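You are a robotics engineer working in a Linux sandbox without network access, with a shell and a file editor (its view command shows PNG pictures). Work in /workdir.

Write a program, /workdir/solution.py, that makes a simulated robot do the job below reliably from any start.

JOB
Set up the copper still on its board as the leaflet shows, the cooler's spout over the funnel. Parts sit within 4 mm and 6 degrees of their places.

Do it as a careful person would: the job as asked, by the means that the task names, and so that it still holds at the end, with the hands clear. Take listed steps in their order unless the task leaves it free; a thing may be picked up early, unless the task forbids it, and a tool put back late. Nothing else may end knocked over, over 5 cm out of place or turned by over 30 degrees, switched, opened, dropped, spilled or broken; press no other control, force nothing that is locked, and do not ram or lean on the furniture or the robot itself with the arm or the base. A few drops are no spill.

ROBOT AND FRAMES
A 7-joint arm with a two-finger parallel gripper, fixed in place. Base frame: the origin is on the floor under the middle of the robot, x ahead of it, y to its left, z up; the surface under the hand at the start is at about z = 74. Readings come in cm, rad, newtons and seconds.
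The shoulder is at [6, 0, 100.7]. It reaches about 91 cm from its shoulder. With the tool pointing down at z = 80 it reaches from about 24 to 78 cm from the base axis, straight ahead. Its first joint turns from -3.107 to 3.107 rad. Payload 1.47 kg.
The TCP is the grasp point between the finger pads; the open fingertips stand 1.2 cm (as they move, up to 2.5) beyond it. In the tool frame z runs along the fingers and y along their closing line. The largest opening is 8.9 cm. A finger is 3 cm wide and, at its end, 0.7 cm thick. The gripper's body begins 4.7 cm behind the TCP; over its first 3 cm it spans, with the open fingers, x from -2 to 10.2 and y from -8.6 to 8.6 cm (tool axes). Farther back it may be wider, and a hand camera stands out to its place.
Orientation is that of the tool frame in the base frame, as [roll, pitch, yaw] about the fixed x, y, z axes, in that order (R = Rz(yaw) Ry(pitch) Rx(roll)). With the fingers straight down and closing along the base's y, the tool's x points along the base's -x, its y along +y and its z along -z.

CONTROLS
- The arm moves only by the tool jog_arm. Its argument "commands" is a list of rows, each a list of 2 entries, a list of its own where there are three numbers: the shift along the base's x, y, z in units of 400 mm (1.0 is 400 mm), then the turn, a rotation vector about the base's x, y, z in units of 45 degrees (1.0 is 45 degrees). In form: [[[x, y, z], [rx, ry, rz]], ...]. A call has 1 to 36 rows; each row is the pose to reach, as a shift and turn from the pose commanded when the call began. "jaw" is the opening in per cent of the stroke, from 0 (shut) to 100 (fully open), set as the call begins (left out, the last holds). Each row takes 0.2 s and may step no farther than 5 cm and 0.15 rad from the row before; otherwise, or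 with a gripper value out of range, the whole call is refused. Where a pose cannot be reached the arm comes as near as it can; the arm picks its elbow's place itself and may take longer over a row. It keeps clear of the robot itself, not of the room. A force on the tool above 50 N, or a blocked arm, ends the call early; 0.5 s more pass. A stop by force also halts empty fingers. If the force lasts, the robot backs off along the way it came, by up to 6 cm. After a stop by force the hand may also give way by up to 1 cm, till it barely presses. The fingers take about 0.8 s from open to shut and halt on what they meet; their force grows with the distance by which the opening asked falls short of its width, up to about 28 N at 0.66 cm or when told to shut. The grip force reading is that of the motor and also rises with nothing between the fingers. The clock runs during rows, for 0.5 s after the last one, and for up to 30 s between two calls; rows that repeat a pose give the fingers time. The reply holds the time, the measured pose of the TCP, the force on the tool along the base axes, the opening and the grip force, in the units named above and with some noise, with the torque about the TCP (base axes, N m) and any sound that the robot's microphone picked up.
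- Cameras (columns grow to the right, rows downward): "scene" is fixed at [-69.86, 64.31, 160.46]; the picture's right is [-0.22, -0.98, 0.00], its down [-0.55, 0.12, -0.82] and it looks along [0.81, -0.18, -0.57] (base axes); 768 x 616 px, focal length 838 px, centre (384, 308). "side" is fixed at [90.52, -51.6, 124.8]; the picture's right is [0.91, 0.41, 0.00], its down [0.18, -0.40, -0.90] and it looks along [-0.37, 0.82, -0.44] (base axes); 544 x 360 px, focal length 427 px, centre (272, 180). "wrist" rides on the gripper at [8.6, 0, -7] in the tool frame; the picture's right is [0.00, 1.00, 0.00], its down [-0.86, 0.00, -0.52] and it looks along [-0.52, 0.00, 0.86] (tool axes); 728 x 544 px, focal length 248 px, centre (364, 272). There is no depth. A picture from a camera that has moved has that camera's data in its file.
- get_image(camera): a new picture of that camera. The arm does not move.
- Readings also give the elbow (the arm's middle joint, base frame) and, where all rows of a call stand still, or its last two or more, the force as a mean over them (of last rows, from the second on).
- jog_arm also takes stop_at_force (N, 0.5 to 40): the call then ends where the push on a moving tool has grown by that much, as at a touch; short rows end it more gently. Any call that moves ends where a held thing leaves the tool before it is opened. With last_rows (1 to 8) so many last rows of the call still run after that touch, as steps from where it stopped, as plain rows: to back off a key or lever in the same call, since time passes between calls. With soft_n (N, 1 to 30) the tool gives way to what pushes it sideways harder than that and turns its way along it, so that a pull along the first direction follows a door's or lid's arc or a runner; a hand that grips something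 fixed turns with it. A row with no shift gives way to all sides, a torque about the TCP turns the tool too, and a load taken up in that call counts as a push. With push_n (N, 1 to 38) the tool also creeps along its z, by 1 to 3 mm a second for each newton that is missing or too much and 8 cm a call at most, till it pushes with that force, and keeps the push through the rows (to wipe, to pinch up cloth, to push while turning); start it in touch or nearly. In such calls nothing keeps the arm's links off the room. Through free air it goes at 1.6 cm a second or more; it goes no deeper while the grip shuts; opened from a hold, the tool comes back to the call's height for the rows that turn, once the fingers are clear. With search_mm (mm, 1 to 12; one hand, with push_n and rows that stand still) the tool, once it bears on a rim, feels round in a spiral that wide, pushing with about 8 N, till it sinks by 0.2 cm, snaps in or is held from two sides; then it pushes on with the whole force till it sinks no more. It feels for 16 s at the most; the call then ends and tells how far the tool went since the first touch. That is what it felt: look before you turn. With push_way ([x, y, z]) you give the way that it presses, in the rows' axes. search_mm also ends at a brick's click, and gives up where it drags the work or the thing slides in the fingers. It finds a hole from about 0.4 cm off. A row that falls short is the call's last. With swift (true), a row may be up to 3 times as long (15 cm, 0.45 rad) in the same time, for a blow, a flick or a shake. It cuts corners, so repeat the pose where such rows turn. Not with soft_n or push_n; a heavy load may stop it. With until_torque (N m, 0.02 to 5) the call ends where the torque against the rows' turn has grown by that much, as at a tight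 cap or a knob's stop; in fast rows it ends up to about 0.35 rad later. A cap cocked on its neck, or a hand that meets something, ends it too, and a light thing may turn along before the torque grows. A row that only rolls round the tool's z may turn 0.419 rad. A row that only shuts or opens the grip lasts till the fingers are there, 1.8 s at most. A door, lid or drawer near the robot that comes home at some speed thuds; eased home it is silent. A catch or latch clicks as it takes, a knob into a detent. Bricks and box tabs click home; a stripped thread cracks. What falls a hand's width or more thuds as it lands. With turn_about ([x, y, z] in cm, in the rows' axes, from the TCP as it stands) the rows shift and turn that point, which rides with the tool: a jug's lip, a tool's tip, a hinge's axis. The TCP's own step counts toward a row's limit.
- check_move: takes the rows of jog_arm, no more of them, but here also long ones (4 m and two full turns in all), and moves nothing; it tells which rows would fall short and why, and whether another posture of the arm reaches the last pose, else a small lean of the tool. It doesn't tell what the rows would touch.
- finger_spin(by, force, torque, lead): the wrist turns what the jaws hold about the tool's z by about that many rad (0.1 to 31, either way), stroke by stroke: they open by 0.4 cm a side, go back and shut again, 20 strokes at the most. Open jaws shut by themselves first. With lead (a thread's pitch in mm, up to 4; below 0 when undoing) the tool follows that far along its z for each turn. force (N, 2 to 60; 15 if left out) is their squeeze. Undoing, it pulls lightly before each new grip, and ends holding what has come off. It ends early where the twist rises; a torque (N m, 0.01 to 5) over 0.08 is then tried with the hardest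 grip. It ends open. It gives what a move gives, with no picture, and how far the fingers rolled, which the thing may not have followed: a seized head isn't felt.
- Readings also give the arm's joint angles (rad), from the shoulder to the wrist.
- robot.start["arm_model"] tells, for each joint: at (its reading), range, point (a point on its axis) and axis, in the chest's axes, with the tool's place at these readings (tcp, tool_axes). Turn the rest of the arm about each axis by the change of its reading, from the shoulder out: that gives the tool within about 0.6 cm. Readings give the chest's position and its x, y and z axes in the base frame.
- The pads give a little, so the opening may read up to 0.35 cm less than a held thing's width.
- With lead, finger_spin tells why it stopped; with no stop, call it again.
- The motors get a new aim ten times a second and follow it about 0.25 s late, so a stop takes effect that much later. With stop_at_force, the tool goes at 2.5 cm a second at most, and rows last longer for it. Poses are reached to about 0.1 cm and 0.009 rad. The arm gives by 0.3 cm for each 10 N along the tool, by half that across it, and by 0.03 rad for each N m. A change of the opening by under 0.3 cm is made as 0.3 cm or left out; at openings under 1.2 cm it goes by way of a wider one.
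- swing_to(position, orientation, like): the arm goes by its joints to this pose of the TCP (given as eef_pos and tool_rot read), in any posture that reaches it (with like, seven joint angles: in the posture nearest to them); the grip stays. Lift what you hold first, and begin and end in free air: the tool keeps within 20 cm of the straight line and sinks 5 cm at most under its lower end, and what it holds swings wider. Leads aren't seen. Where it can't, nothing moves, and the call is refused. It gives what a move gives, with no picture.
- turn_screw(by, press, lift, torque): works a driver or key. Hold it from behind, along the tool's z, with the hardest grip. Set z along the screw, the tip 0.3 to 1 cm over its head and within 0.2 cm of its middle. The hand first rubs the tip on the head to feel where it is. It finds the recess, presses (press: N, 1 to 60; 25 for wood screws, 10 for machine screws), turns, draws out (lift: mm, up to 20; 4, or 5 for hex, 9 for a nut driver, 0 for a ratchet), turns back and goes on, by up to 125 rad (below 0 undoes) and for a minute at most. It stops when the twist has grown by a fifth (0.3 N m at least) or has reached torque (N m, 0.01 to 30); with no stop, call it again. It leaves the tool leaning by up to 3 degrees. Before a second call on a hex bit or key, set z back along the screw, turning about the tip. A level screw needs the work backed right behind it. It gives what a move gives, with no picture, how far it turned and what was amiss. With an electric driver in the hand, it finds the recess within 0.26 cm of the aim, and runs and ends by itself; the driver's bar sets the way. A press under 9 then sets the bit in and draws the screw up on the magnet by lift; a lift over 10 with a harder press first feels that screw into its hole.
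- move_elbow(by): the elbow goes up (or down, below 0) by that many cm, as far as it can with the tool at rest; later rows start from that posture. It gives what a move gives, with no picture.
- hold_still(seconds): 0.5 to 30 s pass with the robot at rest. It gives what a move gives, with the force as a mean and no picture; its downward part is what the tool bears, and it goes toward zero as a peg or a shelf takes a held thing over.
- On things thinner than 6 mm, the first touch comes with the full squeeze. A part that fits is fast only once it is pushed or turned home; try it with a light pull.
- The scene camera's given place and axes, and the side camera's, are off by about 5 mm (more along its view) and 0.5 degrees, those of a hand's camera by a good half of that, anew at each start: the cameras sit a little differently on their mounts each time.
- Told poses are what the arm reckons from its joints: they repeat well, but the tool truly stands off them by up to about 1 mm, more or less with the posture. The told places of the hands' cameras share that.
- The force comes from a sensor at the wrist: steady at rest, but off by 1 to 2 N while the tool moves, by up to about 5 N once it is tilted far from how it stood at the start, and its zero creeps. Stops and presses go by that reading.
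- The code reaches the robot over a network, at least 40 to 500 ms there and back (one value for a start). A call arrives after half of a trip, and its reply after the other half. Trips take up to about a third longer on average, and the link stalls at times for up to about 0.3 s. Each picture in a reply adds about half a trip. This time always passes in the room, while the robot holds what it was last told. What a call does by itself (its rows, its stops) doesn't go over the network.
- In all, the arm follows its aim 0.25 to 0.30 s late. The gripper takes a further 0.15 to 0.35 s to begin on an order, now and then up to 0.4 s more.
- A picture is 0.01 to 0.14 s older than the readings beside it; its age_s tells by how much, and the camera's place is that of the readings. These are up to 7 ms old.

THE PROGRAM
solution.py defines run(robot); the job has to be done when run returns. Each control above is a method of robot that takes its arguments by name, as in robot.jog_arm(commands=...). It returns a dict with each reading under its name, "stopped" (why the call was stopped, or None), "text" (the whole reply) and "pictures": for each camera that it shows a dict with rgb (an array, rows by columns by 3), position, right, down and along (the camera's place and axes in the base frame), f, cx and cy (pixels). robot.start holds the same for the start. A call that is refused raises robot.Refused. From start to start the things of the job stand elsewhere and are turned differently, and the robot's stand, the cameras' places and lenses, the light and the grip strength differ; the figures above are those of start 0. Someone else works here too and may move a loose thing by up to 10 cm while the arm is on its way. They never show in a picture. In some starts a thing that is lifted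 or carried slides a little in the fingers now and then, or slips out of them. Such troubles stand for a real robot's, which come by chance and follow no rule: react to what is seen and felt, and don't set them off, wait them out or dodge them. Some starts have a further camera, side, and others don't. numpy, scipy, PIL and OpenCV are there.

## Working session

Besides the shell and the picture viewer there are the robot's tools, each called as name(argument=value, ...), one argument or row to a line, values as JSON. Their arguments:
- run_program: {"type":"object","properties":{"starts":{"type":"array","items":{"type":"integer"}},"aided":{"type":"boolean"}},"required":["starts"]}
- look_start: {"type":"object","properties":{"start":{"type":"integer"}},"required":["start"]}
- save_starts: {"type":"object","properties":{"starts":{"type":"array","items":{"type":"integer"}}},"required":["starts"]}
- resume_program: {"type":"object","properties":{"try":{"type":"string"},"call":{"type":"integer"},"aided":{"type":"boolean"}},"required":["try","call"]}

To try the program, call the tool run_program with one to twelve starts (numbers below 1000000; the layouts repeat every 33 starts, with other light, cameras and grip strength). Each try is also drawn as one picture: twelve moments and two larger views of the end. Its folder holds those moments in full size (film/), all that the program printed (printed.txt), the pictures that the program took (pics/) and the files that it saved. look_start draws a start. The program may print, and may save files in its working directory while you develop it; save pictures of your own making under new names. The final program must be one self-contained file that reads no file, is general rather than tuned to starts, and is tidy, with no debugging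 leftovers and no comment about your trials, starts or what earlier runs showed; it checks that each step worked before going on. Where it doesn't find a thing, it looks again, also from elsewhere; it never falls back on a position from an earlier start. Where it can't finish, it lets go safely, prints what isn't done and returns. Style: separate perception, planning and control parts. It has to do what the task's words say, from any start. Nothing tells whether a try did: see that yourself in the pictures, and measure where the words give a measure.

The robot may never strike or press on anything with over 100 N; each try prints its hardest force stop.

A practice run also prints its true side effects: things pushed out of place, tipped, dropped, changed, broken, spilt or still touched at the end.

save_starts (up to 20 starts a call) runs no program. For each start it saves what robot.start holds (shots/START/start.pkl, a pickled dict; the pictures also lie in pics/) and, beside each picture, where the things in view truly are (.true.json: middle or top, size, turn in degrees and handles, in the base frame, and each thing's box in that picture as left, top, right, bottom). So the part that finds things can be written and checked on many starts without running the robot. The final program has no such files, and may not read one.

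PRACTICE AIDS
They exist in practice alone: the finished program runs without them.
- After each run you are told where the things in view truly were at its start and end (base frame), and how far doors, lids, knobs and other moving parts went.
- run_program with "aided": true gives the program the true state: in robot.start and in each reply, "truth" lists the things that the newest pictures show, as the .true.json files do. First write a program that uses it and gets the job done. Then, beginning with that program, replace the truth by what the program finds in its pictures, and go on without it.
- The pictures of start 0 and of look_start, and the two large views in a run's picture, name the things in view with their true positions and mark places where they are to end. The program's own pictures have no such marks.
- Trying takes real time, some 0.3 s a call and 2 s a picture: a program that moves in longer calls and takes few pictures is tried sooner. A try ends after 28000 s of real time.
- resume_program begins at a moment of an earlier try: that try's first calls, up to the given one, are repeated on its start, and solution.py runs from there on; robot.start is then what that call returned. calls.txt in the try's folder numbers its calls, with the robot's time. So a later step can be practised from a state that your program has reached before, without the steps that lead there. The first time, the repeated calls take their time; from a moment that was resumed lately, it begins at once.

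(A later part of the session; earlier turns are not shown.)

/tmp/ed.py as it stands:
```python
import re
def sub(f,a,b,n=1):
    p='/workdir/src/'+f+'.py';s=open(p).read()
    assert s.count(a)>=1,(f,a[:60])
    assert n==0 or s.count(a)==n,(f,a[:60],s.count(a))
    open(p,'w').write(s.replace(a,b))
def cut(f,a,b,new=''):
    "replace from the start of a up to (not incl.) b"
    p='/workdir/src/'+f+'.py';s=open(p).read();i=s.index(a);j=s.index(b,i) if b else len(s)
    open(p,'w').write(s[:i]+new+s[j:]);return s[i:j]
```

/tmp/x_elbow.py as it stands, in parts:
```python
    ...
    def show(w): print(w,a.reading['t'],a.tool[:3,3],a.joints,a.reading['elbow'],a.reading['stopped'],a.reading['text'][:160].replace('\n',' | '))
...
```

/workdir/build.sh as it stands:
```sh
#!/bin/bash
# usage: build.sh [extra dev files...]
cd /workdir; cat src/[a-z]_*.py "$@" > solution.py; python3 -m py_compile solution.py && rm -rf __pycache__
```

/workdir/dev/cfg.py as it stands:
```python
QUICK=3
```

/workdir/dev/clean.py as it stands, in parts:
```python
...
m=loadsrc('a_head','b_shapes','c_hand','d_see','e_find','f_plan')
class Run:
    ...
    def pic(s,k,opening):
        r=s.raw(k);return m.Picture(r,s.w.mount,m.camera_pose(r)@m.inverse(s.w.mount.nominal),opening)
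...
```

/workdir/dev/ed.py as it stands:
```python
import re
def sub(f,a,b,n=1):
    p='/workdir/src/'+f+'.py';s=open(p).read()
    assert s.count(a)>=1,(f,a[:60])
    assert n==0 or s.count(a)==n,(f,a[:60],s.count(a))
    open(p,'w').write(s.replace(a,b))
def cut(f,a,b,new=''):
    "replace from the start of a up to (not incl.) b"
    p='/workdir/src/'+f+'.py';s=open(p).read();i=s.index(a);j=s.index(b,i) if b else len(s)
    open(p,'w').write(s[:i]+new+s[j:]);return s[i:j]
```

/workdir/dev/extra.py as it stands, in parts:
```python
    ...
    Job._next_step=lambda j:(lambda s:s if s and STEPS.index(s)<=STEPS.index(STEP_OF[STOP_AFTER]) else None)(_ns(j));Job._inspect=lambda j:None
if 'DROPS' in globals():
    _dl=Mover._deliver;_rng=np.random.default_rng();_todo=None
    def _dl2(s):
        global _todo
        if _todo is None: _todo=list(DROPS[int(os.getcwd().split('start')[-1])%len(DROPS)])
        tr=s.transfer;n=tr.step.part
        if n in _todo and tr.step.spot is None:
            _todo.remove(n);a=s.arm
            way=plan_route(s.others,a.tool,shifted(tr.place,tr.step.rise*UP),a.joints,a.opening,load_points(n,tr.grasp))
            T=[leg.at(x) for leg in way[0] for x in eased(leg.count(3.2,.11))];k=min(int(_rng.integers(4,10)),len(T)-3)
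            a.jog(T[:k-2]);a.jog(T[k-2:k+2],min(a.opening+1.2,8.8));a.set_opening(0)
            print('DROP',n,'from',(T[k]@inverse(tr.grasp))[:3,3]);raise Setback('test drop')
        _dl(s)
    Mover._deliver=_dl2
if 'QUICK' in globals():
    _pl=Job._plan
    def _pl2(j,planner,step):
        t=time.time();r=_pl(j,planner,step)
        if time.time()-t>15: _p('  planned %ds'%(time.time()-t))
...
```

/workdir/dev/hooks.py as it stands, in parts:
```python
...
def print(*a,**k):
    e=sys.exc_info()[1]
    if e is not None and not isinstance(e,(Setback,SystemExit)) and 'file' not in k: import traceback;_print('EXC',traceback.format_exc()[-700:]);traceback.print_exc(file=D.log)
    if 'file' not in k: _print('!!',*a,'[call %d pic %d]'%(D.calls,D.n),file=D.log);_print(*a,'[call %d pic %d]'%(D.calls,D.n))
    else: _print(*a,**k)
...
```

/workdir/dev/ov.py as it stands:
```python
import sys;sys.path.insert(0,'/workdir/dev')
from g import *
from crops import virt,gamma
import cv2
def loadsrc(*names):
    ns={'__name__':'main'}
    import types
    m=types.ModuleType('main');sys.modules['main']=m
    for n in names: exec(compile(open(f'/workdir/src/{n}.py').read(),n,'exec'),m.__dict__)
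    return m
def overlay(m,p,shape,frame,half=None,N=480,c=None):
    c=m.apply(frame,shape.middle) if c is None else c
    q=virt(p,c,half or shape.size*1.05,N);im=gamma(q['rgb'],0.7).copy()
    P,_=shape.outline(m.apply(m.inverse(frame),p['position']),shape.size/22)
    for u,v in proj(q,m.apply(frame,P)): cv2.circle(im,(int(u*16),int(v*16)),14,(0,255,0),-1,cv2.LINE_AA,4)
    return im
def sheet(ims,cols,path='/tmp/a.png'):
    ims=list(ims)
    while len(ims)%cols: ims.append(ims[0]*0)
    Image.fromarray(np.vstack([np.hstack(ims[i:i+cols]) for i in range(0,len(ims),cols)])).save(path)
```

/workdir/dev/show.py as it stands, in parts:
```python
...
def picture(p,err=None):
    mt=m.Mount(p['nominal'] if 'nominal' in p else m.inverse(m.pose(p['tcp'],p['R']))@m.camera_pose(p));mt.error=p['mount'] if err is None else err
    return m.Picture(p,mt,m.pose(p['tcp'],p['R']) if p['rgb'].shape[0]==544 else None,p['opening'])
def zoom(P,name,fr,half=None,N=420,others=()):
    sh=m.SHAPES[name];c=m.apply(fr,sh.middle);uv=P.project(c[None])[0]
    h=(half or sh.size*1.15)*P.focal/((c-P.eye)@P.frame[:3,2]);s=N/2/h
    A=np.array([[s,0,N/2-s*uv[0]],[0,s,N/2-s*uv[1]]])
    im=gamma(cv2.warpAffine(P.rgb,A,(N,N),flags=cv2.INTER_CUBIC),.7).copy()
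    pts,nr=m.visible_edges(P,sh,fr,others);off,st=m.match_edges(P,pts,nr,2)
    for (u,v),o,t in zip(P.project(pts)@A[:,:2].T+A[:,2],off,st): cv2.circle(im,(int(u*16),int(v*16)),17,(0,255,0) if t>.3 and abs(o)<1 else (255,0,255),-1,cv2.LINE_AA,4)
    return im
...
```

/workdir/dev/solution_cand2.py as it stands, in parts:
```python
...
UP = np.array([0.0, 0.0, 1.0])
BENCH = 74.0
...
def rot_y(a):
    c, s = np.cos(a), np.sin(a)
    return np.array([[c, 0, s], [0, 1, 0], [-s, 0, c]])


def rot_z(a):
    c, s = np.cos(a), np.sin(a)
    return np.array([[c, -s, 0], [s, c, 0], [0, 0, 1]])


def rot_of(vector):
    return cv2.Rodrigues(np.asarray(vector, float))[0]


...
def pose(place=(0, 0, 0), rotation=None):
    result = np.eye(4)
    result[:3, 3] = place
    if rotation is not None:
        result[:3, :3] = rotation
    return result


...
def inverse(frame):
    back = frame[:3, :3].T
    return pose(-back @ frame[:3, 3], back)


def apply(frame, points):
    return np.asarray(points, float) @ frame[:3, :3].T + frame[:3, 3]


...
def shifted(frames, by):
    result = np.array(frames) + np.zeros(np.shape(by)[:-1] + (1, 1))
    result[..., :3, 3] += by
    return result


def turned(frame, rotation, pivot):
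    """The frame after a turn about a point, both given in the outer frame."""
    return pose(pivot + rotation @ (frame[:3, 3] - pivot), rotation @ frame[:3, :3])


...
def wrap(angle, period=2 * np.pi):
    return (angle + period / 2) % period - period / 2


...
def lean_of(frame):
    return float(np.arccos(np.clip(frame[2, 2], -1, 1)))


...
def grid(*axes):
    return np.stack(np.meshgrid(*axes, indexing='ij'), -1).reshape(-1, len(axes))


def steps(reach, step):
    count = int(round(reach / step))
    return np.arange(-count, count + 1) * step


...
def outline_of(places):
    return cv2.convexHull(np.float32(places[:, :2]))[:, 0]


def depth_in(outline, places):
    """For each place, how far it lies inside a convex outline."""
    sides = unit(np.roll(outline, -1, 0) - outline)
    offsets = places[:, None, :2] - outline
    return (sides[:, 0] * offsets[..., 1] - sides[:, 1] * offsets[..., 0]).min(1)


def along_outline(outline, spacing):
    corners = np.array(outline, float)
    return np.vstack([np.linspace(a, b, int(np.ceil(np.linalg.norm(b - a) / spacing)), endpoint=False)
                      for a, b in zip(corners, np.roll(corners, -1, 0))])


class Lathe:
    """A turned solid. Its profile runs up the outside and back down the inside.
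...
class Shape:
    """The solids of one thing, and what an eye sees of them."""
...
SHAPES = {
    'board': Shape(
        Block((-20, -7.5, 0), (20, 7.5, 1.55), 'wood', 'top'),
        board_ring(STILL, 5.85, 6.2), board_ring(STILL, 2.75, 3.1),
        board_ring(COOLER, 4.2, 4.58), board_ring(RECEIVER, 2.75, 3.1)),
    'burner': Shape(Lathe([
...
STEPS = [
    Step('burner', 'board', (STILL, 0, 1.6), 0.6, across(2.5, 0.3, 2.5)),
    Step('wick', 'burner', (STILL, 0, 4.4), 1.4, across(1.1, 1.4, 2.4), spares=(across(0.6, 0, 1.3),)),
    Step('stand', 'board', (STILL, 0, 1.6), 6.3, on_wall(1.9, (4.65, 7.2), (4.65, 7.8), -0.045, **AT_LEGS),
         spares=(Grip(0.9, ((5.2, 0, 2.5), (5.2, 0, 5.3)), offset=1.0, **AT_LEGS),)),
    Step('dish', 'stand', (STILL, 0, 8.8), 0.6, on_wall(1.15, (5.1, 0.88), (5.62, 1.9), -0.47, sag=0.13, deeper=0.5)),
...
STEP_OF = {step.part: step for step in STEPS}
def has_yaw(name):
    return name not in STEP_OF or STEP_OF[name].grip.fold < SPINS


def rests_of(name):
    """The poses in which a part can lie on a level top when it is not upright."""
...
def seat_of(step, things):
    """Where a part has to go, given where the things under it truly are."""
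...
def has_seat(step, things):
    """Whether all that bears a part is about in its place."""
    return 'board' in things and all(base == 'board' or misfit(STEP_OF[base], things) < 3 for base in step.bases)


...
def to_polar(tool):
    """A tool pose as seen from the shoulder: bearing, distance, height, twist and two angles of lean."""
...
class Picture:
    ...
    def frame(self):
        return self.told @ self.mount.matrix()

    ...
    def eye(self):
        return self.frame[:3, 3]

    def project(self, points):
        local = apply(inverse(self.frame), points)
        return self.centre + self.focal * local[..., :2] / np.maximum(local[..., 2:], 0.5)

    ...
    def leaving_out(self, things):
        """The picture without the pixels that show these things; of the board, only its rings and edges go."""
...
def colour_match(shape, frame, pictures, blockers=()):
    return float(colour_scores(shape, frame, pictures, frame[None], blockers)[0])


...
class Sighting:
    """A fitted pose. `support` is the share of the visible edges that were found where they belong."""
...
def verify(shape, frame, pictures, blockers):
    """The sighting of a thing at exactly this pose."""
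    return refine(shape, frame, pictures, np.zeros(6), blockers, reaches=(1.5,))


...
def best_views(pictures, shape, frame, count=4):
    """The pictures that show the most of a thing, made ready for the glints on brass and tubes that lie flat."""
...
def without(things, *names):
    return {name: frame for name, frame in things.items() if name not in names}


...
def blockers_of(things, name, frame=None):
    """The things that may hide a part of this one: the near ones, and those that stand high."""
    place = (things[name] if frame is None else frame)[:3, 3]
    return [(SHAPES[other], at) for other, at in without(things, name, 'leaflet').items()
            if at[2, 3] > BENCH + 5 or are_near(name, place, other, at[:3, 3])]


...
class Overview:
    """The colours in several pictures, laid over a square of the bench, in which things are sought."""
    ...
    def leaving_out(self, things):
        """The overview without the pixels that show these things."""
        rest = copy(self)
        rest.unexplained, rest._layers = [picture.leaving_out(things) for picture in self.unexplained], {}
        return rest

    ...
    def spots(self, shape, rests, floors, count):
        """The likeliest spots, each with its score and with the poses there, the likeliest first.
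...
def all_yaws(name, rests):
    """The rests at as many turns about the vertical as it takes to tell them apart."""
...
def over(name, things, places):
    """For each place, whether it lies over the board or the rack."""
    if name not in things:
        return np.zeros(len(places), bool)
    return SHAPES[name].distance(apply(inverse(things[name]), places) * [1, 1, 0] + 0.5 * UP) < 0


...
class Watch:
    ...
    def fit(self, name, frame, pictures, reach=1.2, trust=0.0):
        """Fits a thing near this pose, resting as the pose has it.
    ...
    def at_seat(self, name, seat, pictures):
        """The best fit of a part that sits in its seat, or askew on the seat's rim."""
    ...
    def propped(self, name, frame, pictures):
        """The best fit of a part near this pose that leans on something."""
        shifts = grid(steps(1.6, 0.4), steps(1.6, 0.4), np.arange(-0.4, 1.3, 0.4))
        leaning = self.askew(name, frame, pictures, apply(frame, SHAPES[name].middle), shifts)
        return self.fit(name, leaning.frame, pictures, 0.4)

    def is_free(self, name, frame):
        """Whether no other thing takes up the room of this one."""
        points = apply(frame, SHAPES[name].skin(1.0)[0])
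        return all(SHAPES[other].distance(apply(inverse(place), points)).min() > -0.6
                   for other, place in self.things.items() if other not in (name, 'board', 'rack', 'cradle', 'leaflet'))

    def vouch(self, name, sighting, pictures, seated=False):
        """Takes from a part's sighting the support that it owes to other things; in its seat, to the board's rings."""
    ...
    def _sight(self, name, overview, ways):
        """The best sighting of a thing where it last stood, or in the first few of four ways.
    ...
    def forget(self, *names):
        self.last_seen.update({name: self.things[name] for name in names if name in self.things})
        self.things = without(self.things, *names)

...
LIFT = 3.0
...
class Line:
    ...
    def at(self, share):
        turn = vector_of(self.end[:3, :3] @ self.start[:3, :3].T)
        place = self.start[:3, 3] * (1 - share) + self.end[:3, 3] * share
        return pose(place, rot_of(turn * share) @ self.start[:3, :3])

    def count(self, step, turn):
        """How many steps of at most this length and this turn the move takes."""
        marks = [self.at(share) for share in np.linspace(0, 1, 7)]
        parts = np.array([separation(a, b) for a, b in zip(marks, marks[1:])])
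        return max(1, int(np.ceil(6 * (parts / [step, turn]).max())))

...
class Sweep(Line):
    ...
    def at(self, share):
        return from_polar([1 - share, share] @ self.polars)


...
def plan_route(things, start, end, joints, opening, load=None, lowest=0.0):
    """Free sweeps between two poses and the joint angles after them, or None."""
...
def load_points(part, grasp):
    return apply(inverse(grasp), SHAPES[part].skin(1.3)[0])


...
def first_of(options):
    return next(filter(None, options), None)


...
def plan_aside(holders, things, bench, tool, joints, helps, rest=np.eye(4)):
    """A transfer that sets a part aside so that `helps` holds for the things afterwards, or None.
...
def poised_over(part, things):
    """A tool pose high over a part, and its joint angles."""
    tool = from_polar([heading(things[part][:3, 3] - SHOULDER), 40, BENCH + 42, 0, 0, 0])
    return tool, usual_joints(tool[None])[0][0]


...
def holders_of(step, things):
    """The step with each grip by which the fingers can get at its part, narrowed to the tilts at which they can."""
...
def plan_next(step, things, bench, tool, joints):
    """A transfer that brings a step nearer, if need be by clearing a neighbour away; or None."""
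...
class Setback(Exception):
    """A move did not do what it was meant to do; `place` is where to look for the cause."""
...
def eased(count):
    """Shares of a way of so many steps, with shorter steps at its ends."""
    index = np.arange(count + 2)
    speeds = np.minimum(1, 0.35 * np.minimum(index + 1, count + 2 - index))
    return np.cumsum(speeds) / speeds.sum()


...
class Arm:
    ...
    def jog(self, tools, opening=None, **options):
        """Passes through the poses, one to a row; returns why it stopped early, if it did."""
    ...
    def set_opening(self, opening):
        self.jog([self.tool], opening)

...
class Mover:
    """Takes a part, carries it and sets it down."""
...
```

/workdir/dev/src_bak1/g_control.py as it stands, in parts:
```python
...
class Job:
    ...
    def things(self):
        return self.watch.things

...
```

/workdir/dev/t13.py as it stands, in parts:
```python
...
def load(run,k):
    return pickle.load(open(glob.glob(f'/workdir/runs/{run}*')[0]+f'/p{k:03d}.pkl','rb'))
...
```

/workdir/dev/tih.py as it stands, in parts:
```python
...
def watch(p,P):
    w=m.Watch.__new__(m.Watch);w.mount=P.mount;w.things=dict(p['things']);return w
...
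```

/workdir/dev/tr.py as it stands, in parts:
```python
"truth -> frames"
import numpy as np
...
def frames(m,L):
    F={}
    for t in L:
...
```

View /tmp/a.png

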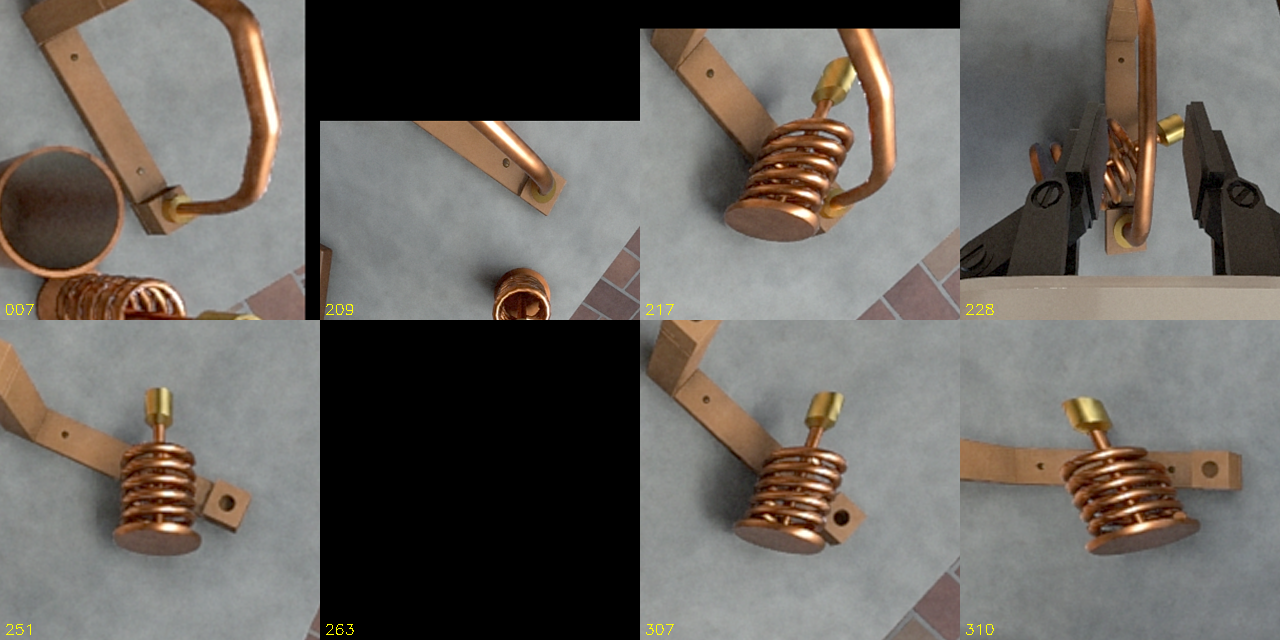

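```bash
cd /workdir; cat > dev/t31.py <<'E'
from clean import *
import show,time;show.m=m
r=Run('031_start1022');w=r.w
for s in m.STEPS[:12]: w.things[s.part]=m.seat_of(s,w.things)
w.forget('coil','pipe');sh=m.SHAPES['coil']
ks=(251,253,255,259,261,263,267,271,283,285,287,291,296,298,300,303,307,310)
P=[r.pic(k,3.6) for k in ks]
print([round(np.degrees(m.lean_of(x))) for x in m.rests_of('coil')])
best=[]
for yaw in np.radians(np.arange(-100,-50,10)):
    R=m.rot_z(yaw)@m.rot_y(np.radians(87));fr=m.pose(np.array([43.2,-70.2,77.8])-R@sh.middle,R)
    s=w.propped('coil',fr,P);best.append(s);print(np.degrees(yaw),'%.2f %.2f %.2f'%(s.score,s.support,s.colour),m.apply(s.frame,sh.middle),s.frame[:3,2])
s=max(best,key=lambda s:s.score);fr=s.frame;pickle.dump(fr,open('/tmp/coil1022.pkl','wb'))
print('free',w.is_free('coil',fr));v=w.vouch('coil',s,P);print('vouched %.2f %.2f %.2f'%(v.score,v.support,v.colour))
sheet([show.zoom(p,'coil',fr,9,320) for p in m.best_views(P,sh,fr)],4)
ov=m.Overview(P,np.array([50,-35,74.]),66,1.0).leaving_out(m.without(w.things,'rack'))
floors=np.where(m.over('board',w.things,ov.places)|(m.depth_in(w.field,ov.places)<-1),np.nan,0)
for sc,frames in ov.spots(sh,m.all_yaws('coil',m.rests_of('coil')),floors,5): print('%.2f'%sc,len(frames),m.apply(frames[0],sh.middle),[round(np.degrees(np.arccos(f[:3,2]@fr[:3,2]))) for f in frames[:10]])
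E
OMP_NUM_THREADS=1 python3 dev/t31.py
```

```text
[96, 180]
-100.0 0.20 0.11 0.28 [ 43.16 -70.1   77.92] [-0.13 -0.99  0.07]
-90.0 0.40 0.28 0.38 [ 41.7  -71.83  77.3 ] [ 0.07 -1.   -0.06]
-80.0 0.44 0.31 0.42 [ 43.91 -69.78  77.2 ] [ 0.29 -0.87  0.39]
-70.0 0.89 0.70 0.64 [ 43.29 -70.23  77.81] [ 0.39 -0.92  0.05]
-59.99999999999999 0.88 0.69 0.64 [ 43.29 -70.23  77.81] [ 0.39 -0.92  0.05]
free True
vouched 0.89 0.70 0.64
0.92 1 [ 97.  -13.   79.8] [93]
0.90 1 [97.   7.  79.8] [93]
0.88 1 [97.  12.  79.8] [93]
0.87 1 [97.   2.  79.8] [93]
0.87 1 [ 96.  -24.   79.8] [93]
```

View /tmp/a.png

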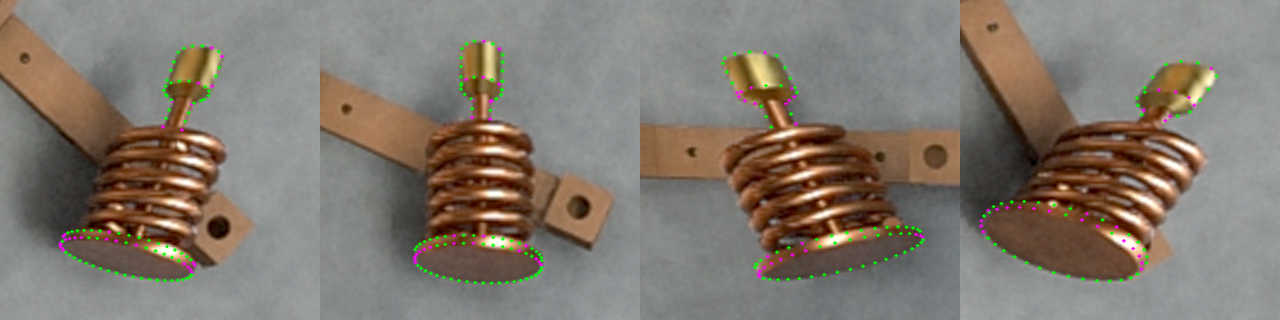

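```bash
cd /workdir; cat > dev/t32.py <<'E'
from clean import *
import time
r=Run('031_start1022');w=r.w
for s in m.STEPS[:12]: w.things[s.part]=m.seat_of(s,w.things)
w.things['coil']=pickle.load(open('/tmp/coil1022.pkl','rb'));st=m.STEP_OF['coil']
for th in (m.without(w.things,'pipe'),w.things):
    t=time.time();print([(h.grip.width,np.degrees(h.grip.tilts)) for h in m.holders_of(st,th)])
    tr=m.plan_next(st,th,w.bench,*m.poised_over('coil',th))
    print(tr and (tr.step.part,tr.step.grip.width,tr.step.spot is not None and np.degrees(m.lean_of(tr.step.spot)),m.to_polar(tr.pick),m.to_polar(tr.place)),time.time()-t)
E
OMP_NUM_THREADS=1 python3 dev/t32.py; cat dev/t17.py; cat dev/tsearch.py
```

```text
[(2.3, array([120., 135.])), (6.0, array([105., 120., 135.]))]
('coil', 2.3, np.float64(96.00000000000001), array([-1.09, 83.22, 79.79, -0.08, -0.01, -0.57]), array([-1.05, 56.67, 78.43, -2.29, -0.  , -0.42])) 8.119350671768188
[(6.0, array([105.]))]
None 26.505268812179565
"lying planner benchmark: t17.py seed0 seed1 [parts]; realistic spots along the carry"
from t13 import *
from tr import frames
def scene(s):
    F=frames(m,truth(s).values());F['cradle']=F['pipe'].copy()
    for n in F:
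        if m.lean_of(F[n])>0.1: F[n]=m.pose([*F[n][:2,3],74])
    feet=[m.apply(f,m.SHAPES[n].skin(1.0)[0]) for n,f in F.items()]
    return F,m.outline_of(np.vstack([p[p[:,2]<75] for p in feet]))
def case(seed,part,k):
    rng=np.random.default_rng([seed,k,sum(map(ord,part))]);s=int(rng.integers(33));W0,bench=scene(s);st=m.STEP_OF[part]
    if part not in W0: return None
    W=m.built_before(st,W0);sh=m.SHAPES[part];rest=m.rests_of(part)[k];seat=(W0['board']@m.pose(st.place))[:3,3]
    for _ in range(400):
        a=rng.uniform(0,.9);c=W0[part][:3,3]*(1-a)+seat*a+np.r_[rng.normal(0,4,2),0];c[2]=74
        g=m.pose(rotation=m.rot_z(rng.uniform(0,7)))@rest;g=m.shifted(g,c-m.apply(g,sh.middle)*[1,1,0]);pts=m.apply(g,sh.skin(.6)[0])
        low=pts[pts[:,2]<74.4];on=m.over('board',W,low)
        if on.all(): g=m.shifted(g,[0,0,1.56]);pts=pts+[0,0,1.56]
        elif on.any(): continue
        o=m.without(W,part);d=min(m.SHAPES[n].distance(m.apply(m.inverse(f),pts[pts[:,2]>pts[:,2].min()+.25])).min() for n,f in o.items())
        if d>.1 and m.depth_in(bench,c[None])[0]>-1: return s,{**W,part:g},st,bench,on.all()
def settle(tr):
    g=tr.goal
    if tr.step.part=='pipe' and .5<m.lean_of(g)<1:
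        ax=m.unit(np.cross(g[:3,1]*np.sign(g[2,1]),m.UP));R=m.rotation_between(g[:3,1]*np.sign(g[2,1]),m.UP);g=m.turned(g,R,m.apply(g,[9.75,0,0]));g[2,3]=75.15
    return g
def chain(W,st,bench,tool,q):
    W=dict(W);out=[]
    for _ in range(7):
        t=time.time();tr=m.plan_next(st,W,bench,tool,q)
        if tr is None: out.append('FAIL(%ds)'%(time.time()-t));break
        sl=lambda T:round(np.degrees(np.arccos(-T[2,2])))
        out.append('%s%s w%.1f>%d %d/%d (%ds)'%('' if tr.step.part==st.part else tr.step.part,'SEAT' if tr.step.spot is None else '',tr.step.grip.width,np.degrees(m.lean_of(tr.goal)),sl(tr.pick),sl(tr.place),time.time()-t))
        W[tr.step.part]=settle(tr);tool,q=m.poised_over(tr.step.part,W)
        if tr.step.part==st.part and tr.step.spot is None: break
    else: out.append('FAIL loop')
    return ' |'.join(out)
if __name__=='__main__':
  for seed in range(int(sys.argv[1]),int(sys.argv[2])):
    for part in sys.argv[3:] or list(m.STEP_OF):
        part,*ks=part.split(':')
        for k in map(int,ks) if ks else range(len(m.rests_of(part))):
            c=case(seed,part,k)
            if c is None: continue
            s,W,st,bench,on=c;g=W[part];mid=m.apply(g,m.SHAPES[part].middle)
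            print('%d %s:%d L%d lean%d r%d%s:'%(seed,part,k,s,np.degrees(m.lean_of(g)),np.linalg.norm(mid[:2]-m.SHOULDER[:2]),' board'*int(on)),chain(W,st,bench,*m.poised_over(part,W)),flush=True)
"tsearch.py RUN pics(comma) names(comma) x,y [reach]: replay a search"
from data import *
import time
from show import load
m=loadsrc('a_head','b_shapes','c_hand','d_see','e_find')
def setup(run,ks):
    ps=[load(run,k) for k in ks];p=ps[-1]
    w=m.Watch(np.eye(4),pickle.load(open(glob.glob(f'/workdir/runs/{run}*')[0]+'/start.pkl','rb'))['pictures']['wrist']);w.mount.nominal=p['nominal'];w.mount.error=p['mount']
    w.things=dict(p['things']);w.certainty=dict.fromkeys(w.things,1.);w.bench=p['bench'];w.field=p['field']
    P=[m.Picture(q,w.mount,m.pose(q['tcp'],q['R']),q['opening']) for q in ps]
    T={}
    for q in ps:
        for t in q['truth'] or []: T[tr.NAMES.get(t['name'],t['name'])]=t
    w.placed={s.part for s in m.STEPS if m.misfit(s,w.things)<1.5}
    return w,P,T
def derr(n,f,T):
    if n not in T or f is None: return -1
    t=T[n];return round(float(np.linalg.norm(m.apply(f,[2.3*(n=='bucket'),0,t['size'][2]/2])-t['centre'])),1)
def wrap(T):
    for fn in ('seek','at_seat'):
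        def mk(f,fn):
            def g(w,n,*a):
                t=time.time();r=f(w,n,*a)
                print('  ',fn,n,(len(a[1]),a[2]) if fn=='seek' else '','sc %.2f sup %.2f n %d'%(r.score,r.support,r.count),'err',derr(n,r.frame,T),'' if r.frame is None else ('lean %.0f/%s'%(np.degrees(m.lean_of(r.frame)),T.get(n,{}).get('tilt')),r.frame[:3,3].round(1)),'%.0fs'%(time.time()-t));return r
            return g
        setattr(m.Watch,fn,mk(getattr(m.Watch,fn),fn))
if __name__=='__main__':
    w,P,T=setup(sys.argv[1],list(map(int,sys.argv[2].split(','))));names=sys.argv[3].split(',');wrap(T)
    mid=np.r_[list(map(float,sys.argv[4].split(','))),74]
    print('gone',w.gone(P,w.things),[(n,T[n]['centre'],T[n]['tilt']) for n in names if n in T])
    w.find(names,P,mid,float(sys.argv[5]) if len(sys.argv)>5 else 26,4)
    print({n:(round(w.certainty[n],2),derr(n,w.things[n],T)) for n in names if n in w.things})
```

```bash
cd /workdir; python3 - <<'E'
import sys;sys.path.insert(0,'dev')
from ed import sub,cut
sub('d_see','''    def for_brass(self):''','''    def within(self, outline):
        """The picture without the pixels that look past a convex outline on the bench."""
        rest, points = copy(self), np.insert(along_outline(outline, 2.0), 2, BENCH, axis=1)
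        points = points[apply(inverse(self.frame), points)[:, 2] > 2]
        rest.usable = 0 * self.usable
        if len(points) > 2:
            rest.usable = self.usable & cv2.fillConvexPoly(rest.usable, np.int32(outline_of(self.project(points))), 1)
        return rest

    def for_brass(self):''')
sub('e_find','''    """The colours in several pictures, laid over a square of the bench, in which things are sought."""

    def __init__(self, pictures, middle, reach, cell=0.5):''','''    """The colours in several pictures, laid over a square of the bench, in which things are sought.

    With a `field`, the colours of the wall and the floor beyond that outline do not count.
    """

    def __init__(self, pictures, middle, reach, cell, field=None):''')
sub('e_find','''        self.unexplained = pictures
''','''        self.unexplained = pictures if field is None else [picture.within(field) for picture in pictures]
''')
sub('e_find','''        overview = Overview(pictures, middle, reach, 0.5 if min(SHAPES[name].size for name in names) < 5 else 1.0)
''','''        cell = 0.5 if min(SHAPES[name].size for name in names) < 5 else 1.0
        overview = Overview(pictures, middle, reach, cell, self.field if ways == 4 else None)
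''')
sub('e_find','''        tilts = [turned(frame, rot_of([x, y, 0]), pivot) for x, y in grid(steps(0.36, 0.12), steps(0.36, 0.12))]
''','''        axes = np.eye(3) if has_yaw(name) else frame[:3, :3]
        tilts = [turned(frame, rot_of(axes @ tilt), pivot) for tilt in grid(steps(0.36, 0.12), steps(0.36, 0.12), [0])]
''')
sub('e_find','''                fits.append(self.propped(name, max(fits, key=lambda fit: fit.score).frame, overview.pictures))
''','''                likeliest = (frames[0], max(fits, key=lambda fit: fit.score).frame)
                fits += [self.propped(name, frame, overview.pictures) for frame in likeliest]
''')
E
cat > dev/t31.py <<'E'
from clean import *
import show,time;show.m=m
r=Run('031_start1022');w=r.w
for s in m.STEPS[:12]: w.things[s.part]=m.seat_of(s,w.things)
sh=m.SHAPES['coil'];fr=pickle.load(open('/tmp/coil1022.pkl','rb'));w.forget('coil')
sp=m.Overview.spots
def sp2(*a):
    for sc,frames in sp(*a): print('   %.2f'%sc,len(frames),m.apply(frames[0],sh.middle),[round(np.degrees(np.arccos(f[:3,2]@fr[:3,2]))) for f in frames[:10]]);yield sc,frames
m.Overview.spots=sp2
for ks in ((217,219,221),(251,253,255,259,261,263,267,271),(251,253,255,259,261,263,267,271,283,285,287,291,296,298,300,303,307,310)):
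    P=[r.pic(k,3.6) for k in ks];t=time.time()
    ov=m.Overview(P,np.array([50,-35,74.]),66,1.0,w.field).leaving_out(m.without(w.things,'rack','coil'))
    s=w._sight('coil',ov,4);print(s.score,s.support,s.colour,s.frame is not None and (m.apply(s.frame,m.SHAPES['coil'].middle),np.degrees(m.lean_of(s.frame))),time.time()-t)
    w.forget('pipe')
E
OMP_NUM_THREADS=1 python3 dev/t31.py
```

```text
   0.35 1 [ 41.  -67.   79.8] [87]
   0.35 1 [ 34.  -24.   80.2] [87]
   0.33 1 [ 34.  -28.   80.2] [87]
   0.25 1 [52.  -1.  79.8] [87]
   0.23 1 [36.   8.  79.8] [87]
   0.47 1 [40.  -6.  79.8] [93]
   0.46 2 [64.  16.  79.8] [93, 172]
   0.46 1 [ 71.  -62.   79.8] [93]
   0.46 1 [ 71.  -68.   79.8] [93]
   0.46 3 [63.  10.  79.8] [93, 82, 71]
   0.61 1 [ 62.   -36.    81.35] [87]
   0.42 1 [ 59.   -41.    81.35] [87]
   0.43 1 [ 59.   -33.    81.35] [87]
   0.35 1 [ 59.   -25.    81.35] [87]
   0.42 1 [ 64.   -33.    81.35] [87]
   0.63 14 [ 58.   -38.    81.35] [93, 50, 40, 61, 113, 30, 71, 103, 92, 82]
   0.59 12 [ 58.   -34.    78.57] [172, 162, 175, 166, 155, 93, 151, 145, 134, 141]
   0.55 17 [ 64.   -35.    78.57] [88, 109, 99, 78, 67, 120, 130, 57, 141, 172]
   0.53 16 [ 64.   -39.    78.57] [46, 26, 11, 20, 36, 16, 9, 30, 57, 67]
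   0.50 13 [ 58.   -44.    78.57] [40, 30, 50, 20, 61, 11, 93, 71, 82, 162]
0.43038734475573215 0.32701421800947866 0.3445770891541783 (array([ 41.59, -66.68,  80.91]), np.float64(21.12251812779604)) 34.26407170295715
   0.39 1 [ 33.  -20.   80.2] [87]
   0.37 1 [ 42.  -67.   79.8] [87]
   0.37 1 [ 33.  -28.   80.2] [87]
   0.27 1 [ 87.  -35.   79.8] [87]
   0.23 1 [ 79.  -35.   79.8] [87]
   0.54 7 [ 43.   -70.    77.02] [11, 9, 16, 20, 30, 40, 26]
   0.53 11 [ 55.   -39.    77.02] [82, 71, 92, 113, 61, 103, 124, 134, 50, 145]
   0.53 12 [ 55.   -35.    77.02] [134, 113, 71, 124, 145, 82, 166, 155, 92, 103]
   0.47 1 [ 97.  -11.   79.8] [93]
0.6862874853409281 0.5 0.6209582844697604 (array([ 43.48, -70.59,  77.04]), np.float64(95.6695441914716)) 16.663490056991577
   0.42 1 [ 42.  -67.   79.8] [87]
   0.38 1 [ 33.  -20.   80.2] [87]
   0.36 1 [ 33.  -28.   80.2] [87]
   0.27 1 [ 89.  -36.   79.8] [87]
   0.22 1 [ 79.  -35.   79.8] [87]
   0.63 6 [ 43.   -70.    77.02] [9, 16, 11, 26, 30, 20]
   0.59 13 [ 55.   -35.    77.02] [134, 113, 124, 145, 92, 103, 155, 71, 166, 82]
   0.59 10 [ 55.   -40.    77.02] [71, 82, 92, 61, 113, 103, 50, 124, 134, 40]
   0.51 11 [ 54.   -21.    77.02] [113, 124, 134, 166, 155, 145, 103, 92, 82, 175]
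0.8608509316118467 0.6750700280112045 0.6192696786688071 (array([ 43.28, -70.23,  77.82]), np.float64(87.38910849648656)) 24.430782318115234
```

```bash
cd /workdir; cat > /tmp/r.py <<'E'
import sys;sys.path.insert(0,'/workdir/dev')
from clean import *
for n in m.STEP_OF: print(n,[round(np.degrees(m.lean_of(x))) for x in m.rests_of(n)],round(m.SHAPES[n].size,1))
E
python3 /tmp/r.py; grep -h "DROP\|test drop" runs/*/printed.txt | wc -l; grep -l "DROP" runs/*/printed.txt | tr '\n' ' '; grep -c "left the tool\|has slipped" runs/02[89]*/printed.txt runs/03*/printed.txt | grep -v ":0" | tr '\n' ' '
```

```text
burner [90, 136, 180] 3.3
wick [72, 90, 122] 2.0
stand [180, 90, 90] 6.9
dish [180] 6.0
pot [72, 126, 180] 6.2
column [90, 180] 4.2
basket [90, 118, 180] 3.9
helmet [68, 124, 180] 4.5
flask [114, 180, 90] 3.8
funnel [64, 180] 3.0
pedestal [90, 180] 6.2
bucket [180, 86, 86] 8.2
coil [96, 180] 6.9
pipe [96, 96] 12.1
thermometer [64, 180, 90] 2.5
20
runs/020_start112/printed.txt runs/020_start113/printed.txt runs/024_start157/printed.txt runs/028_start210/printed.txt:2 runs/028_start255/printed.txt:1 runs/029_start343/printed.txt:3 runs/030_start351/printed.txt:1 runs/031_start1012/printed.txt:1 runs/031_start1013/printed.txt:1 runs/031_start1020/printed.txt:2 runs/031_start1021/printed.txt:1 runs/031_start1022/printed.txt:1 
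```

```bash
cd /workdir; python3 - <<'E'
import sys;sys.path.insert(0,'dev')
from ed import sub,cut
sub('b_shapes','''# Mean and spread of log''','''# All that tells a seated wick from the bare burner, and a seated coil from the empty bucket.
WICK_TIP = Shape(Lathe([(0, 2.6, None), (0.42, 2.6, 'cotton'), (0.44, 3.42, 'cotton'), (0, 3.5, None)]))
COIL_SOCKET = Shape(SHAPES['coil'].solids[-1])
NARROW_TOPS = ('basket', 'helmet', 'coil')  # these topple when upside down

# Mean and spread of log''')
sub('b_shapes','''            if all(abs(wrap(leans[index] - other)) > 0.2 for other in [0, *leans[found]]):
''','''            if all(abs(wrap(leans[index] - other)) > 0.2 for other in [0, np.pi * (name in NARROW_TOPS), *leans[found]]):
''')
sub('e_find','''    `placed` names the parts that have been felt into their seats, `dim` those that show poorly there.
''','''    `brought` names the parts that were last held over their seats, `placed` those that have been felt
    into them, and `dim` those that show poorly there.
''')
sub('e_find','self.placed, self.dim = set(), set()','self.brought, self.placed, self.dim = set(), set(), set()')
sub('e_find','''    def propped(self''','''    def fallen_in(self, name, pictures):
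        """The sighting of a part in its seat, if it can have got there and is not just the seat's own looks."""
        if name not in self.brought or not has_seat(STEP_OF[name], self.things):
            return Sighting()
        sighting = self.at_seat(name, seat_of(STEP_OF[name], self.things), pictures)
        view = (sighting.frame, best_views(pictures, SHAPES[name], sighting.frame),
                blockers_of(self.things, name, sighting.frame))
        empty = name not in self.placed and (name == 'wick' and colour_match(WICK_TIP, *view) < -0.15
                                             or name == 'coil' and verify(COIL_SOCKET, *view).support < 0.35)
        return Sighting() if empty else sighting

    def propped(self''')
sub('e_find','''            best = Sighting()
            if ways == 4 and name in STEP_OF and has_seat(STEP_OF[name], self.things):
                best = self.at_seat(name, seat_of(STEP_OF[name], self.things), pictures)
''','''            best = self.in_seat(name, pictures)
''')
sub('e_find','def fallen_in(','def in_seat(')
sub('e_find','''"""Seeks these things round a place, with all four ways also in their seats, and notes those that it finds."""''','''"""Seeks these things in their seats and round a place, and notes those that it finds."""''')
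E
grep -n "placed" src/*.py
```

```text
src/e_find.py:132:    `brought` names the parts that were last held over their seats, `placed` those that have been felt
src/e_find.py:140:        self.brought, self.placed, self.dim = set(), set(), set()
src/e_find.py:205:        empty = name not in self.placed and (name == 'wick' and colour_match(WICK_TIP, *view) < -0.15
src/e_find.py:305:        for name in sorted(names, key=lambda name: STEPS.index(STEP_OF[name]) if name in self.placed else -1):
src/e_find.py:308:            if name in self.placed and max(elsewhere.score - 0.2, GONE + 0.05) < best.score < SURE:
src/g_control.py:249:    def check_placed(self, step, seat):
src/g_control.py:320:        self.watch.placed.discard(step.part)
src/g_control.py:342:            self.watch.placed.add(step.part)
src/g_control.py:344:        self.lookout.check_placed(step, seat)
```

```bash
cd /workdir; python3 - <<'E'
import sys;sys.path.insert(0,'dev')
from ed import sub,cut
sub('g_control','''        self.watch.placed.discard(step.part)
''','''        self.watch.brought.discard(step.part)
        self.watch.placed.discard(step.part)
''')
sub('g_control','''            self.watch.placed.add(step.part)
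''','''            self.watch.brought.add(step.part)
            self.watch.placed.add(step.part)
''')
sub('g_control','''            watch.forget(self.transfer.step.part)
            self.transfer = None
''','''            part, self.transfer = self.transfer.step.part, None
            if is_over_seat(part, arm.tool @ inverse(self.grasp), watch.things, 7):
                watch.brought.add(part)
            watch.forget(part)
''')
sub('f_plan','''    home = STEP_OF[step.part]
    seated = np.linalg.norm(things[step.part][:2, 3] - apply(things['board'], home.place)[:2]) < 4
    return home.rise if seated else LIFT
''','''    return STEP_OF[step.part].rise if is_over_seat(step.part, things[step.part], things, 4) else LIFT
''')
sub('b_shapes','''def has_seat(''','''def is_over_seat(part, frame, things, within):
    return 'board' in things and np.linalg.norm((frame[:3, 3] - apply(things['board'], STEP_OF[part].place))[:2]) < within


def has_seat(''')
E
awk 'length>120{print FILENAME": "FNR": "length}' src/*.py
```

```text
src/b_shapes.py: 249: 121
src/b_shapes.py: 286: 122
```

```bash
cd /workdir; python3 - <<'E'
import sys;sys.path.insert(0,'dev')
from ed import sub,cut
sub('b_shapes','''    found = []
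    for shift in (0, -0.4, 0.4):''','''    found, barred = [], [0, np.pi] if name in NARROW_TOPS else [0]
    for shift in (0, -0.4, 0.4):''')
sub('b_shapes','[0, np.pi * (name in NARROW_TOPS), *leans[found]]','[*barred, *leans[found]]')
sub('b_shapes','''    return 'board' in things and np.linalg.norm((frame[:3, 3] - apply(things['board'], STEP_OF[part].place))[:2]) < within
''','''    return np.linalg.norm(frame[:2, 3] - apply(things['board'], STEP_OF[part].place)[:2]) < within
''')
sub('g_control','''            if is_over_seat(part,''','''            if 'board' in watch.things and is_over_seat(part,''')
sub('f_plan','''            transfer = plan_aside([STEP_OF[group[0]]], things, bench, tool, joints, helps)
''','''            rests = [np.eye(4)] + rests_of('pipe') * (group[0] == 'pipe')
            transfer = first_of(plan_aside([STEP_OF[group[0]]], things, bench, tool, joints, helps, rest)
                                for rest in rests)
''')
E
OMP_NUM_THREADS=1 python3 dev/t32.py; python3 /tmp/r.py | tr '\n' ';'
```

```text
[(2.3, array([120., 135.])), (6.0, array([105., 120., 135.]))]
('coil', 2.3, np.float64(96.00000000000001), array([-1.09, 83.22, 79.79, -0.08, -0.01, -0.57]), array([-1.05, 56.67, 78.43, -2.29, -0.  , -0.42])) 8.481966018676758
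[(6.0, array([105.]))]
None 60.19383478164673
burner [90, 136, 180] 3.3;wick [72, 90, 122] 2.0;stand [180, 90, 90] 6.9;dish [180] 6.0;pot [72, 126, 180] 6.2;column [90, 180] 4.2;basket [90, 118] 3.9;helmet [68, 124] 4.5;flask [114, 180, 90] 3.8;funnel [64, 180] 3.0;pedestal [90, 180] 6.2;bucket [180, 86, 86] 8.2;coil [96] 6.9;pipe [96, 96] 12.1;thermometer [64, 180, 90] 2.5;
```

```bash
cd /workdir; cat dev/t13.py | head -20; (OMP_NUM_THREADS=1 timeout 540 python3 dev/t17.py 100 112 coil bucket pedestal thermometer > /tmp/o1 2>&1 & OMP_NUM_THREADS=1 timeout 540 python3 dev/t17.py 100 112 helmet basket column funnel flask pot > /tmp/o2 2>&1; wait); cat /tmp/o1 /tmp/o2 | grep -c .; cat /tmp/o1 /tmp/o2 | grep "FAIL\|pipe"
```

```text
import sys,time;sys.path.insert(0,'/workdir/dev')
from ov import *
np.set_printoptions(suppress=True,linewidth=200,precision=2)
m=loadsrc('a_head','b_shapes','c_hand','d_see','e_find','f_plan')
def load(run,k):
    return pickle.load(open(glob.glob(f'/workdir/runs/{run}*')[0]+f'/p{k:03d}.pkl','rb'))
if __name__=='__main__':
  for run in ('018_start100','018_start111'):
    p=load(run,10);W=p['things'];st=m.STEP_OF['wick'];f=W['wick']
    print(run,'axis',f[:3,2],'polar',m.heading(f[:3,3]-m.SHOULDER),np.linalg.norm(f[:2,3]-m.SHOULDER[:2]),{n:round(float(m.SHAPES[n].distance(m.apply(m.inverse(g),m.apply(f,m.SHAPES['wick'].skin(.3)[0]))).min()),1) for n,g in W.items() if np.linalg.norm(g[:2,3]-f[:2,3])<16})
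    for oth in (m.without(W,'wick'),m.without(W,'wick','column'),{k:W[k] for k in ('board','burner')}):
      out=[]
      for c,rot in m.attitudes(st.grip):
        g,hc=m.grasps_at(st,rot);tilt=round(np.degrees(np.arctan2(rot[0,2],-rot[2,2])))
        if not len(g): out.append('%d:-'%tilt);continue
        turns=m.poses(np.zeros((24,3)),[m.rot_z(a) for a in 2*np.pi*np.arange(24)/24]);r=[]
        for fr,h in ((f,3),(m.seat_of(st,W),st.rise)):
            tools=fr@turns@g[:,None];pc=m.posture_costs(oth,tools[0],h,2.2);cc=m.crowding_costs(oth,tools,st.grip)
            r.append('%d/%d'%(np.isfinite(pc).sum(),np.isfinite(cc+pc).sum()))
        out.append('%d:%s'%(tilt,','.join(r)))
34
100 pot:1 L26 lean126 r28: FAIL(0s)
100 pot:2 L30 lean180 r36: FAIL(0s)
```

```bash
cd /workdir; cut -c1-150 /tmp/o1 /tmp/o2
```

```text
100 coil:0 L24 lean96 r60:  w6.0>0 23/78 (5s) |SEAT w2.3>0 0/0 (0s)
100 bucket:0 L4 lean180 r72:  w8.2>86 45/56 (38s) | w0.7>0 90/30 (5s) |SEAT w0.7>0 5/5 (0s)
100 bucket:1 L22 lean86 r62: SEAT w0.7>0 58/30 (0s)
100 bucket:2 L16 lean86 r62:  w8.2>86 16/16 (28s) | w0.7>0 90/30 (5s) |SEAT w0.7>0 5/5 (0s)
100 pedestal:0 L22 lean90 r81:  w4.2>0 32/78 (11s) |SEAT w8.0>0 0/0 (0s)
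100 pedestal:1 L27 lean180 r76: bucket w0.7>0 5/5 (211s) | w4.2>90 60/30 (10s) |SEAT w8.0>0 22/68 (9s)
100 thermometer:0 L19 lean64 r51: SEAT w3.2>0 4/60 (4s)
100 thermometer:1 L26 lean180 r45:  w0.8>90 75/15 (11s) |SEAT w3.2>0 12/78 (1s)
100 thermometer:2 L16 lean90 r53: SEAT w3.2>0 19/78 (3s)
101 coil:0 L16 lean96 r64:  w2.3>96 28/49 (8s) |SEAT w2.3>0 28/68 (2s)
101 bucket:0 L19 lean180 r69:  w8.2>86 30/68 (69s) |SEAT w0.7>0 90/30 (0s)
101 bucket:1 L11 lean86 r67: SEAT w0.7>0 68/30 (1s)
101 bucket:2 L25 lean86 r63:  w8.2>86 17/17 (49s) | w0.7>0 75/11 (34s) |SEAT w0.7>0 5/5 (0s)
101 pedestal:0 L3 lean90 r84: SEAT w8.0>0 32/78 (6s)
101 pedestal:1 L12 lean180 r83: bucket w0.7>0 5/5 (5s) | w4.2>90 60/33 (2s) |SEAT w8.0>0 38/52 (1s)
101 thermometer:0 L21 lean64 r36: SEAT w3.2>0 26/38 (3s)
100 helmet:0 L3 lean68 r60: SEAT w2.3>0 21/52 (1s)
100 helmet:1 L0 lean124 r46:  w7.2>68 37/26 (8s) |SEAT w2.3>0 8/60 (0s)
100 basket:0 L17 lean90 r42: SEAT w1.4>0 33/60 (1s)
100 basket:1 L15 lean118 r42:  w1.4>90 2/52 (10s) |SEAT w1.4>0 12/78 (2s)
100 column:0 L27 lean90 r57: SEAT w5.8>0 22/68 (4s)
100 column:1 L25 lean180 r46:  w5.8>90 45/45 (7s) |SEAT w5.8>0 33/60 (2s)
100 funnel:0 L2 lean64 r53: SEAT w4.4>0 4/60 (2s)
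100 funnel:1 L6 lean180 r49:  w1.6>90 60/30 (13s) |SEAT w4.4>0 22/68 (1s)
100 flask:0 L0 lean114 r66:  w5.0>90 15/33 (14s) |SEAT w2.4>0 26/68 (7s)
100 flask:1 L21 lean180 r41:  w5.0>90 45/47 (29s) |SEAT w2.4>0 38/52 (15s)
100 flask:2 L22 lean90 r51: SEAT w2.4>0 26/68 (4s)
100 pot:0 L1 lean72 r35: SEAT w5.9>0 24/52 (1s)
100 pot:1 L26 lean126 r28: FAIL(0s)
100 pot:2 L30 lean180 r36: FAIL(0s)
101 helmet:0 L3 lean68 r58: SEAT w2.3>0 0/68 (1s)
101 helmet:1 L22 lean124 r53: SEAT w7.2>0 46/78 (5s)
101 basket:0 L16 lean90 r52:  w1.4>90 21/15 (7s) |SEAT w1.4>0 12/78 (1s)
101 basket:1 L9 lean118 r55:  w1.4>90 2/52 (5s) |SEAT w1.4>0 30/60 (2s)
```

```bash
cd /workdir; python3 - <<'E'
import sys;sys.path.insert(0,'dev')
from ed import sub,cut
sub('f_plan','''            rests = [np.eye(4)] + rests_of('pipe') * (group[0] == 'pipe')
            transfer = first_of(plan_aside([STEP_OF[group[0]]], things, bench, tool, joints, helps, rest)
                                for rest in rests)
''','''            transfer = plan_aside([STEP_OF[group[0]]], things, bench, tool, joints, helps)
''')
s=open('dev/extra.py').read()
i=s.index("if 'DROPS' in globals():");j=s.index("if 'QUICK' in globals():")
s=s[:i]+'''if 'DROPS' in globals():
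    _dl=Mover._deliver;_rng=np.random.default_rng();_todo=None
    def _dl2(s):
        global _todo
        if _todo is None: _todo=dict(x.split(':') for x in DROPS[int(os.getcwd().split('start')[-1])%len(DROPS)].split())
        tr=s.transfer;n=tr.step.part
        if n in _todo and tr.step.spot is None:
            mode=_todo.pop(n);a=s.arm
            way=plan_route(s.others,a.tool,shifted(tr.place,tr.step.rise*UP),a.joints,a.opening,load_points(n,tr.grasp))
            T=[leg.at(x) for leg in way[0] for x in eased(leg.count(3.2,.11))]
            k=len(T) if mode=='seat' else min(int(_rng.integers(4,10 if mode=='early' else max(5,len(T)-3))),len(T)-3)
            if mode=='seat': a.jog(T);a.set_opening(min(a.opening+1.2,8.8))
            else: a.jog(T[:k-2]);a.jog(T[k-2:k+2],min(a.opening+1.2,8.8))
            a.set_opening(0);a.reading=dict(a.reading)
            print('DROP',n,mode,'from',(T[min(k,len(T)-1)]@inverse(tr.grasp))[:3,3]);raise Setback('test drop '+n)
        _dl(s)
    Mover._deliver=_dl2
'''+s[j:]
open('dev/extra.py','w').write(s)
open('dev/cfg.py','w').write('''QUICK=2
MOST_SETBACKS=9
DROPS=['wick:seat column:any coil:early','burner:any basket:any coil:seat','stand:early helmet:any thermometer:any','funnel:any bucket:early','pot:early pedestal:any coil:any','wick:any basket:seat pipe:early','burner:seat helmet:seat thermometer:seat','column:seat funnel:seat coil:any','stand:any pedestal:early thermometer:early','basket:early bucket:any','helmet:early pedestal:seat pipe:any','dish:early funnel:early coil:early']
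''')
E
OMP_NUM_THREADS=1 python3 dev/t31.py | grep -v "^   "; ./build.sh dev/hooks.py dev/cfg.py dev/extra.py
```

```text
0.877464224314618 0.6767676767676768 0.6689884918231376 (array([ 43.26, -70.24,  77.77]), np.float64(87.43411491763601)) 12.899919986724854
0.6862874853409281 0.5 0.6209582844697604 (array([ 43.48, -70.59,  77.04]), np.float64(95.6695441914716)) 16.223723888397217
0.8608509316118467 0.6750700280112045 0.6192696786688071 (array([ 43.28, -70.23,  77.82]), np.float64(87.38910849648656)) 25.505708932876587
```

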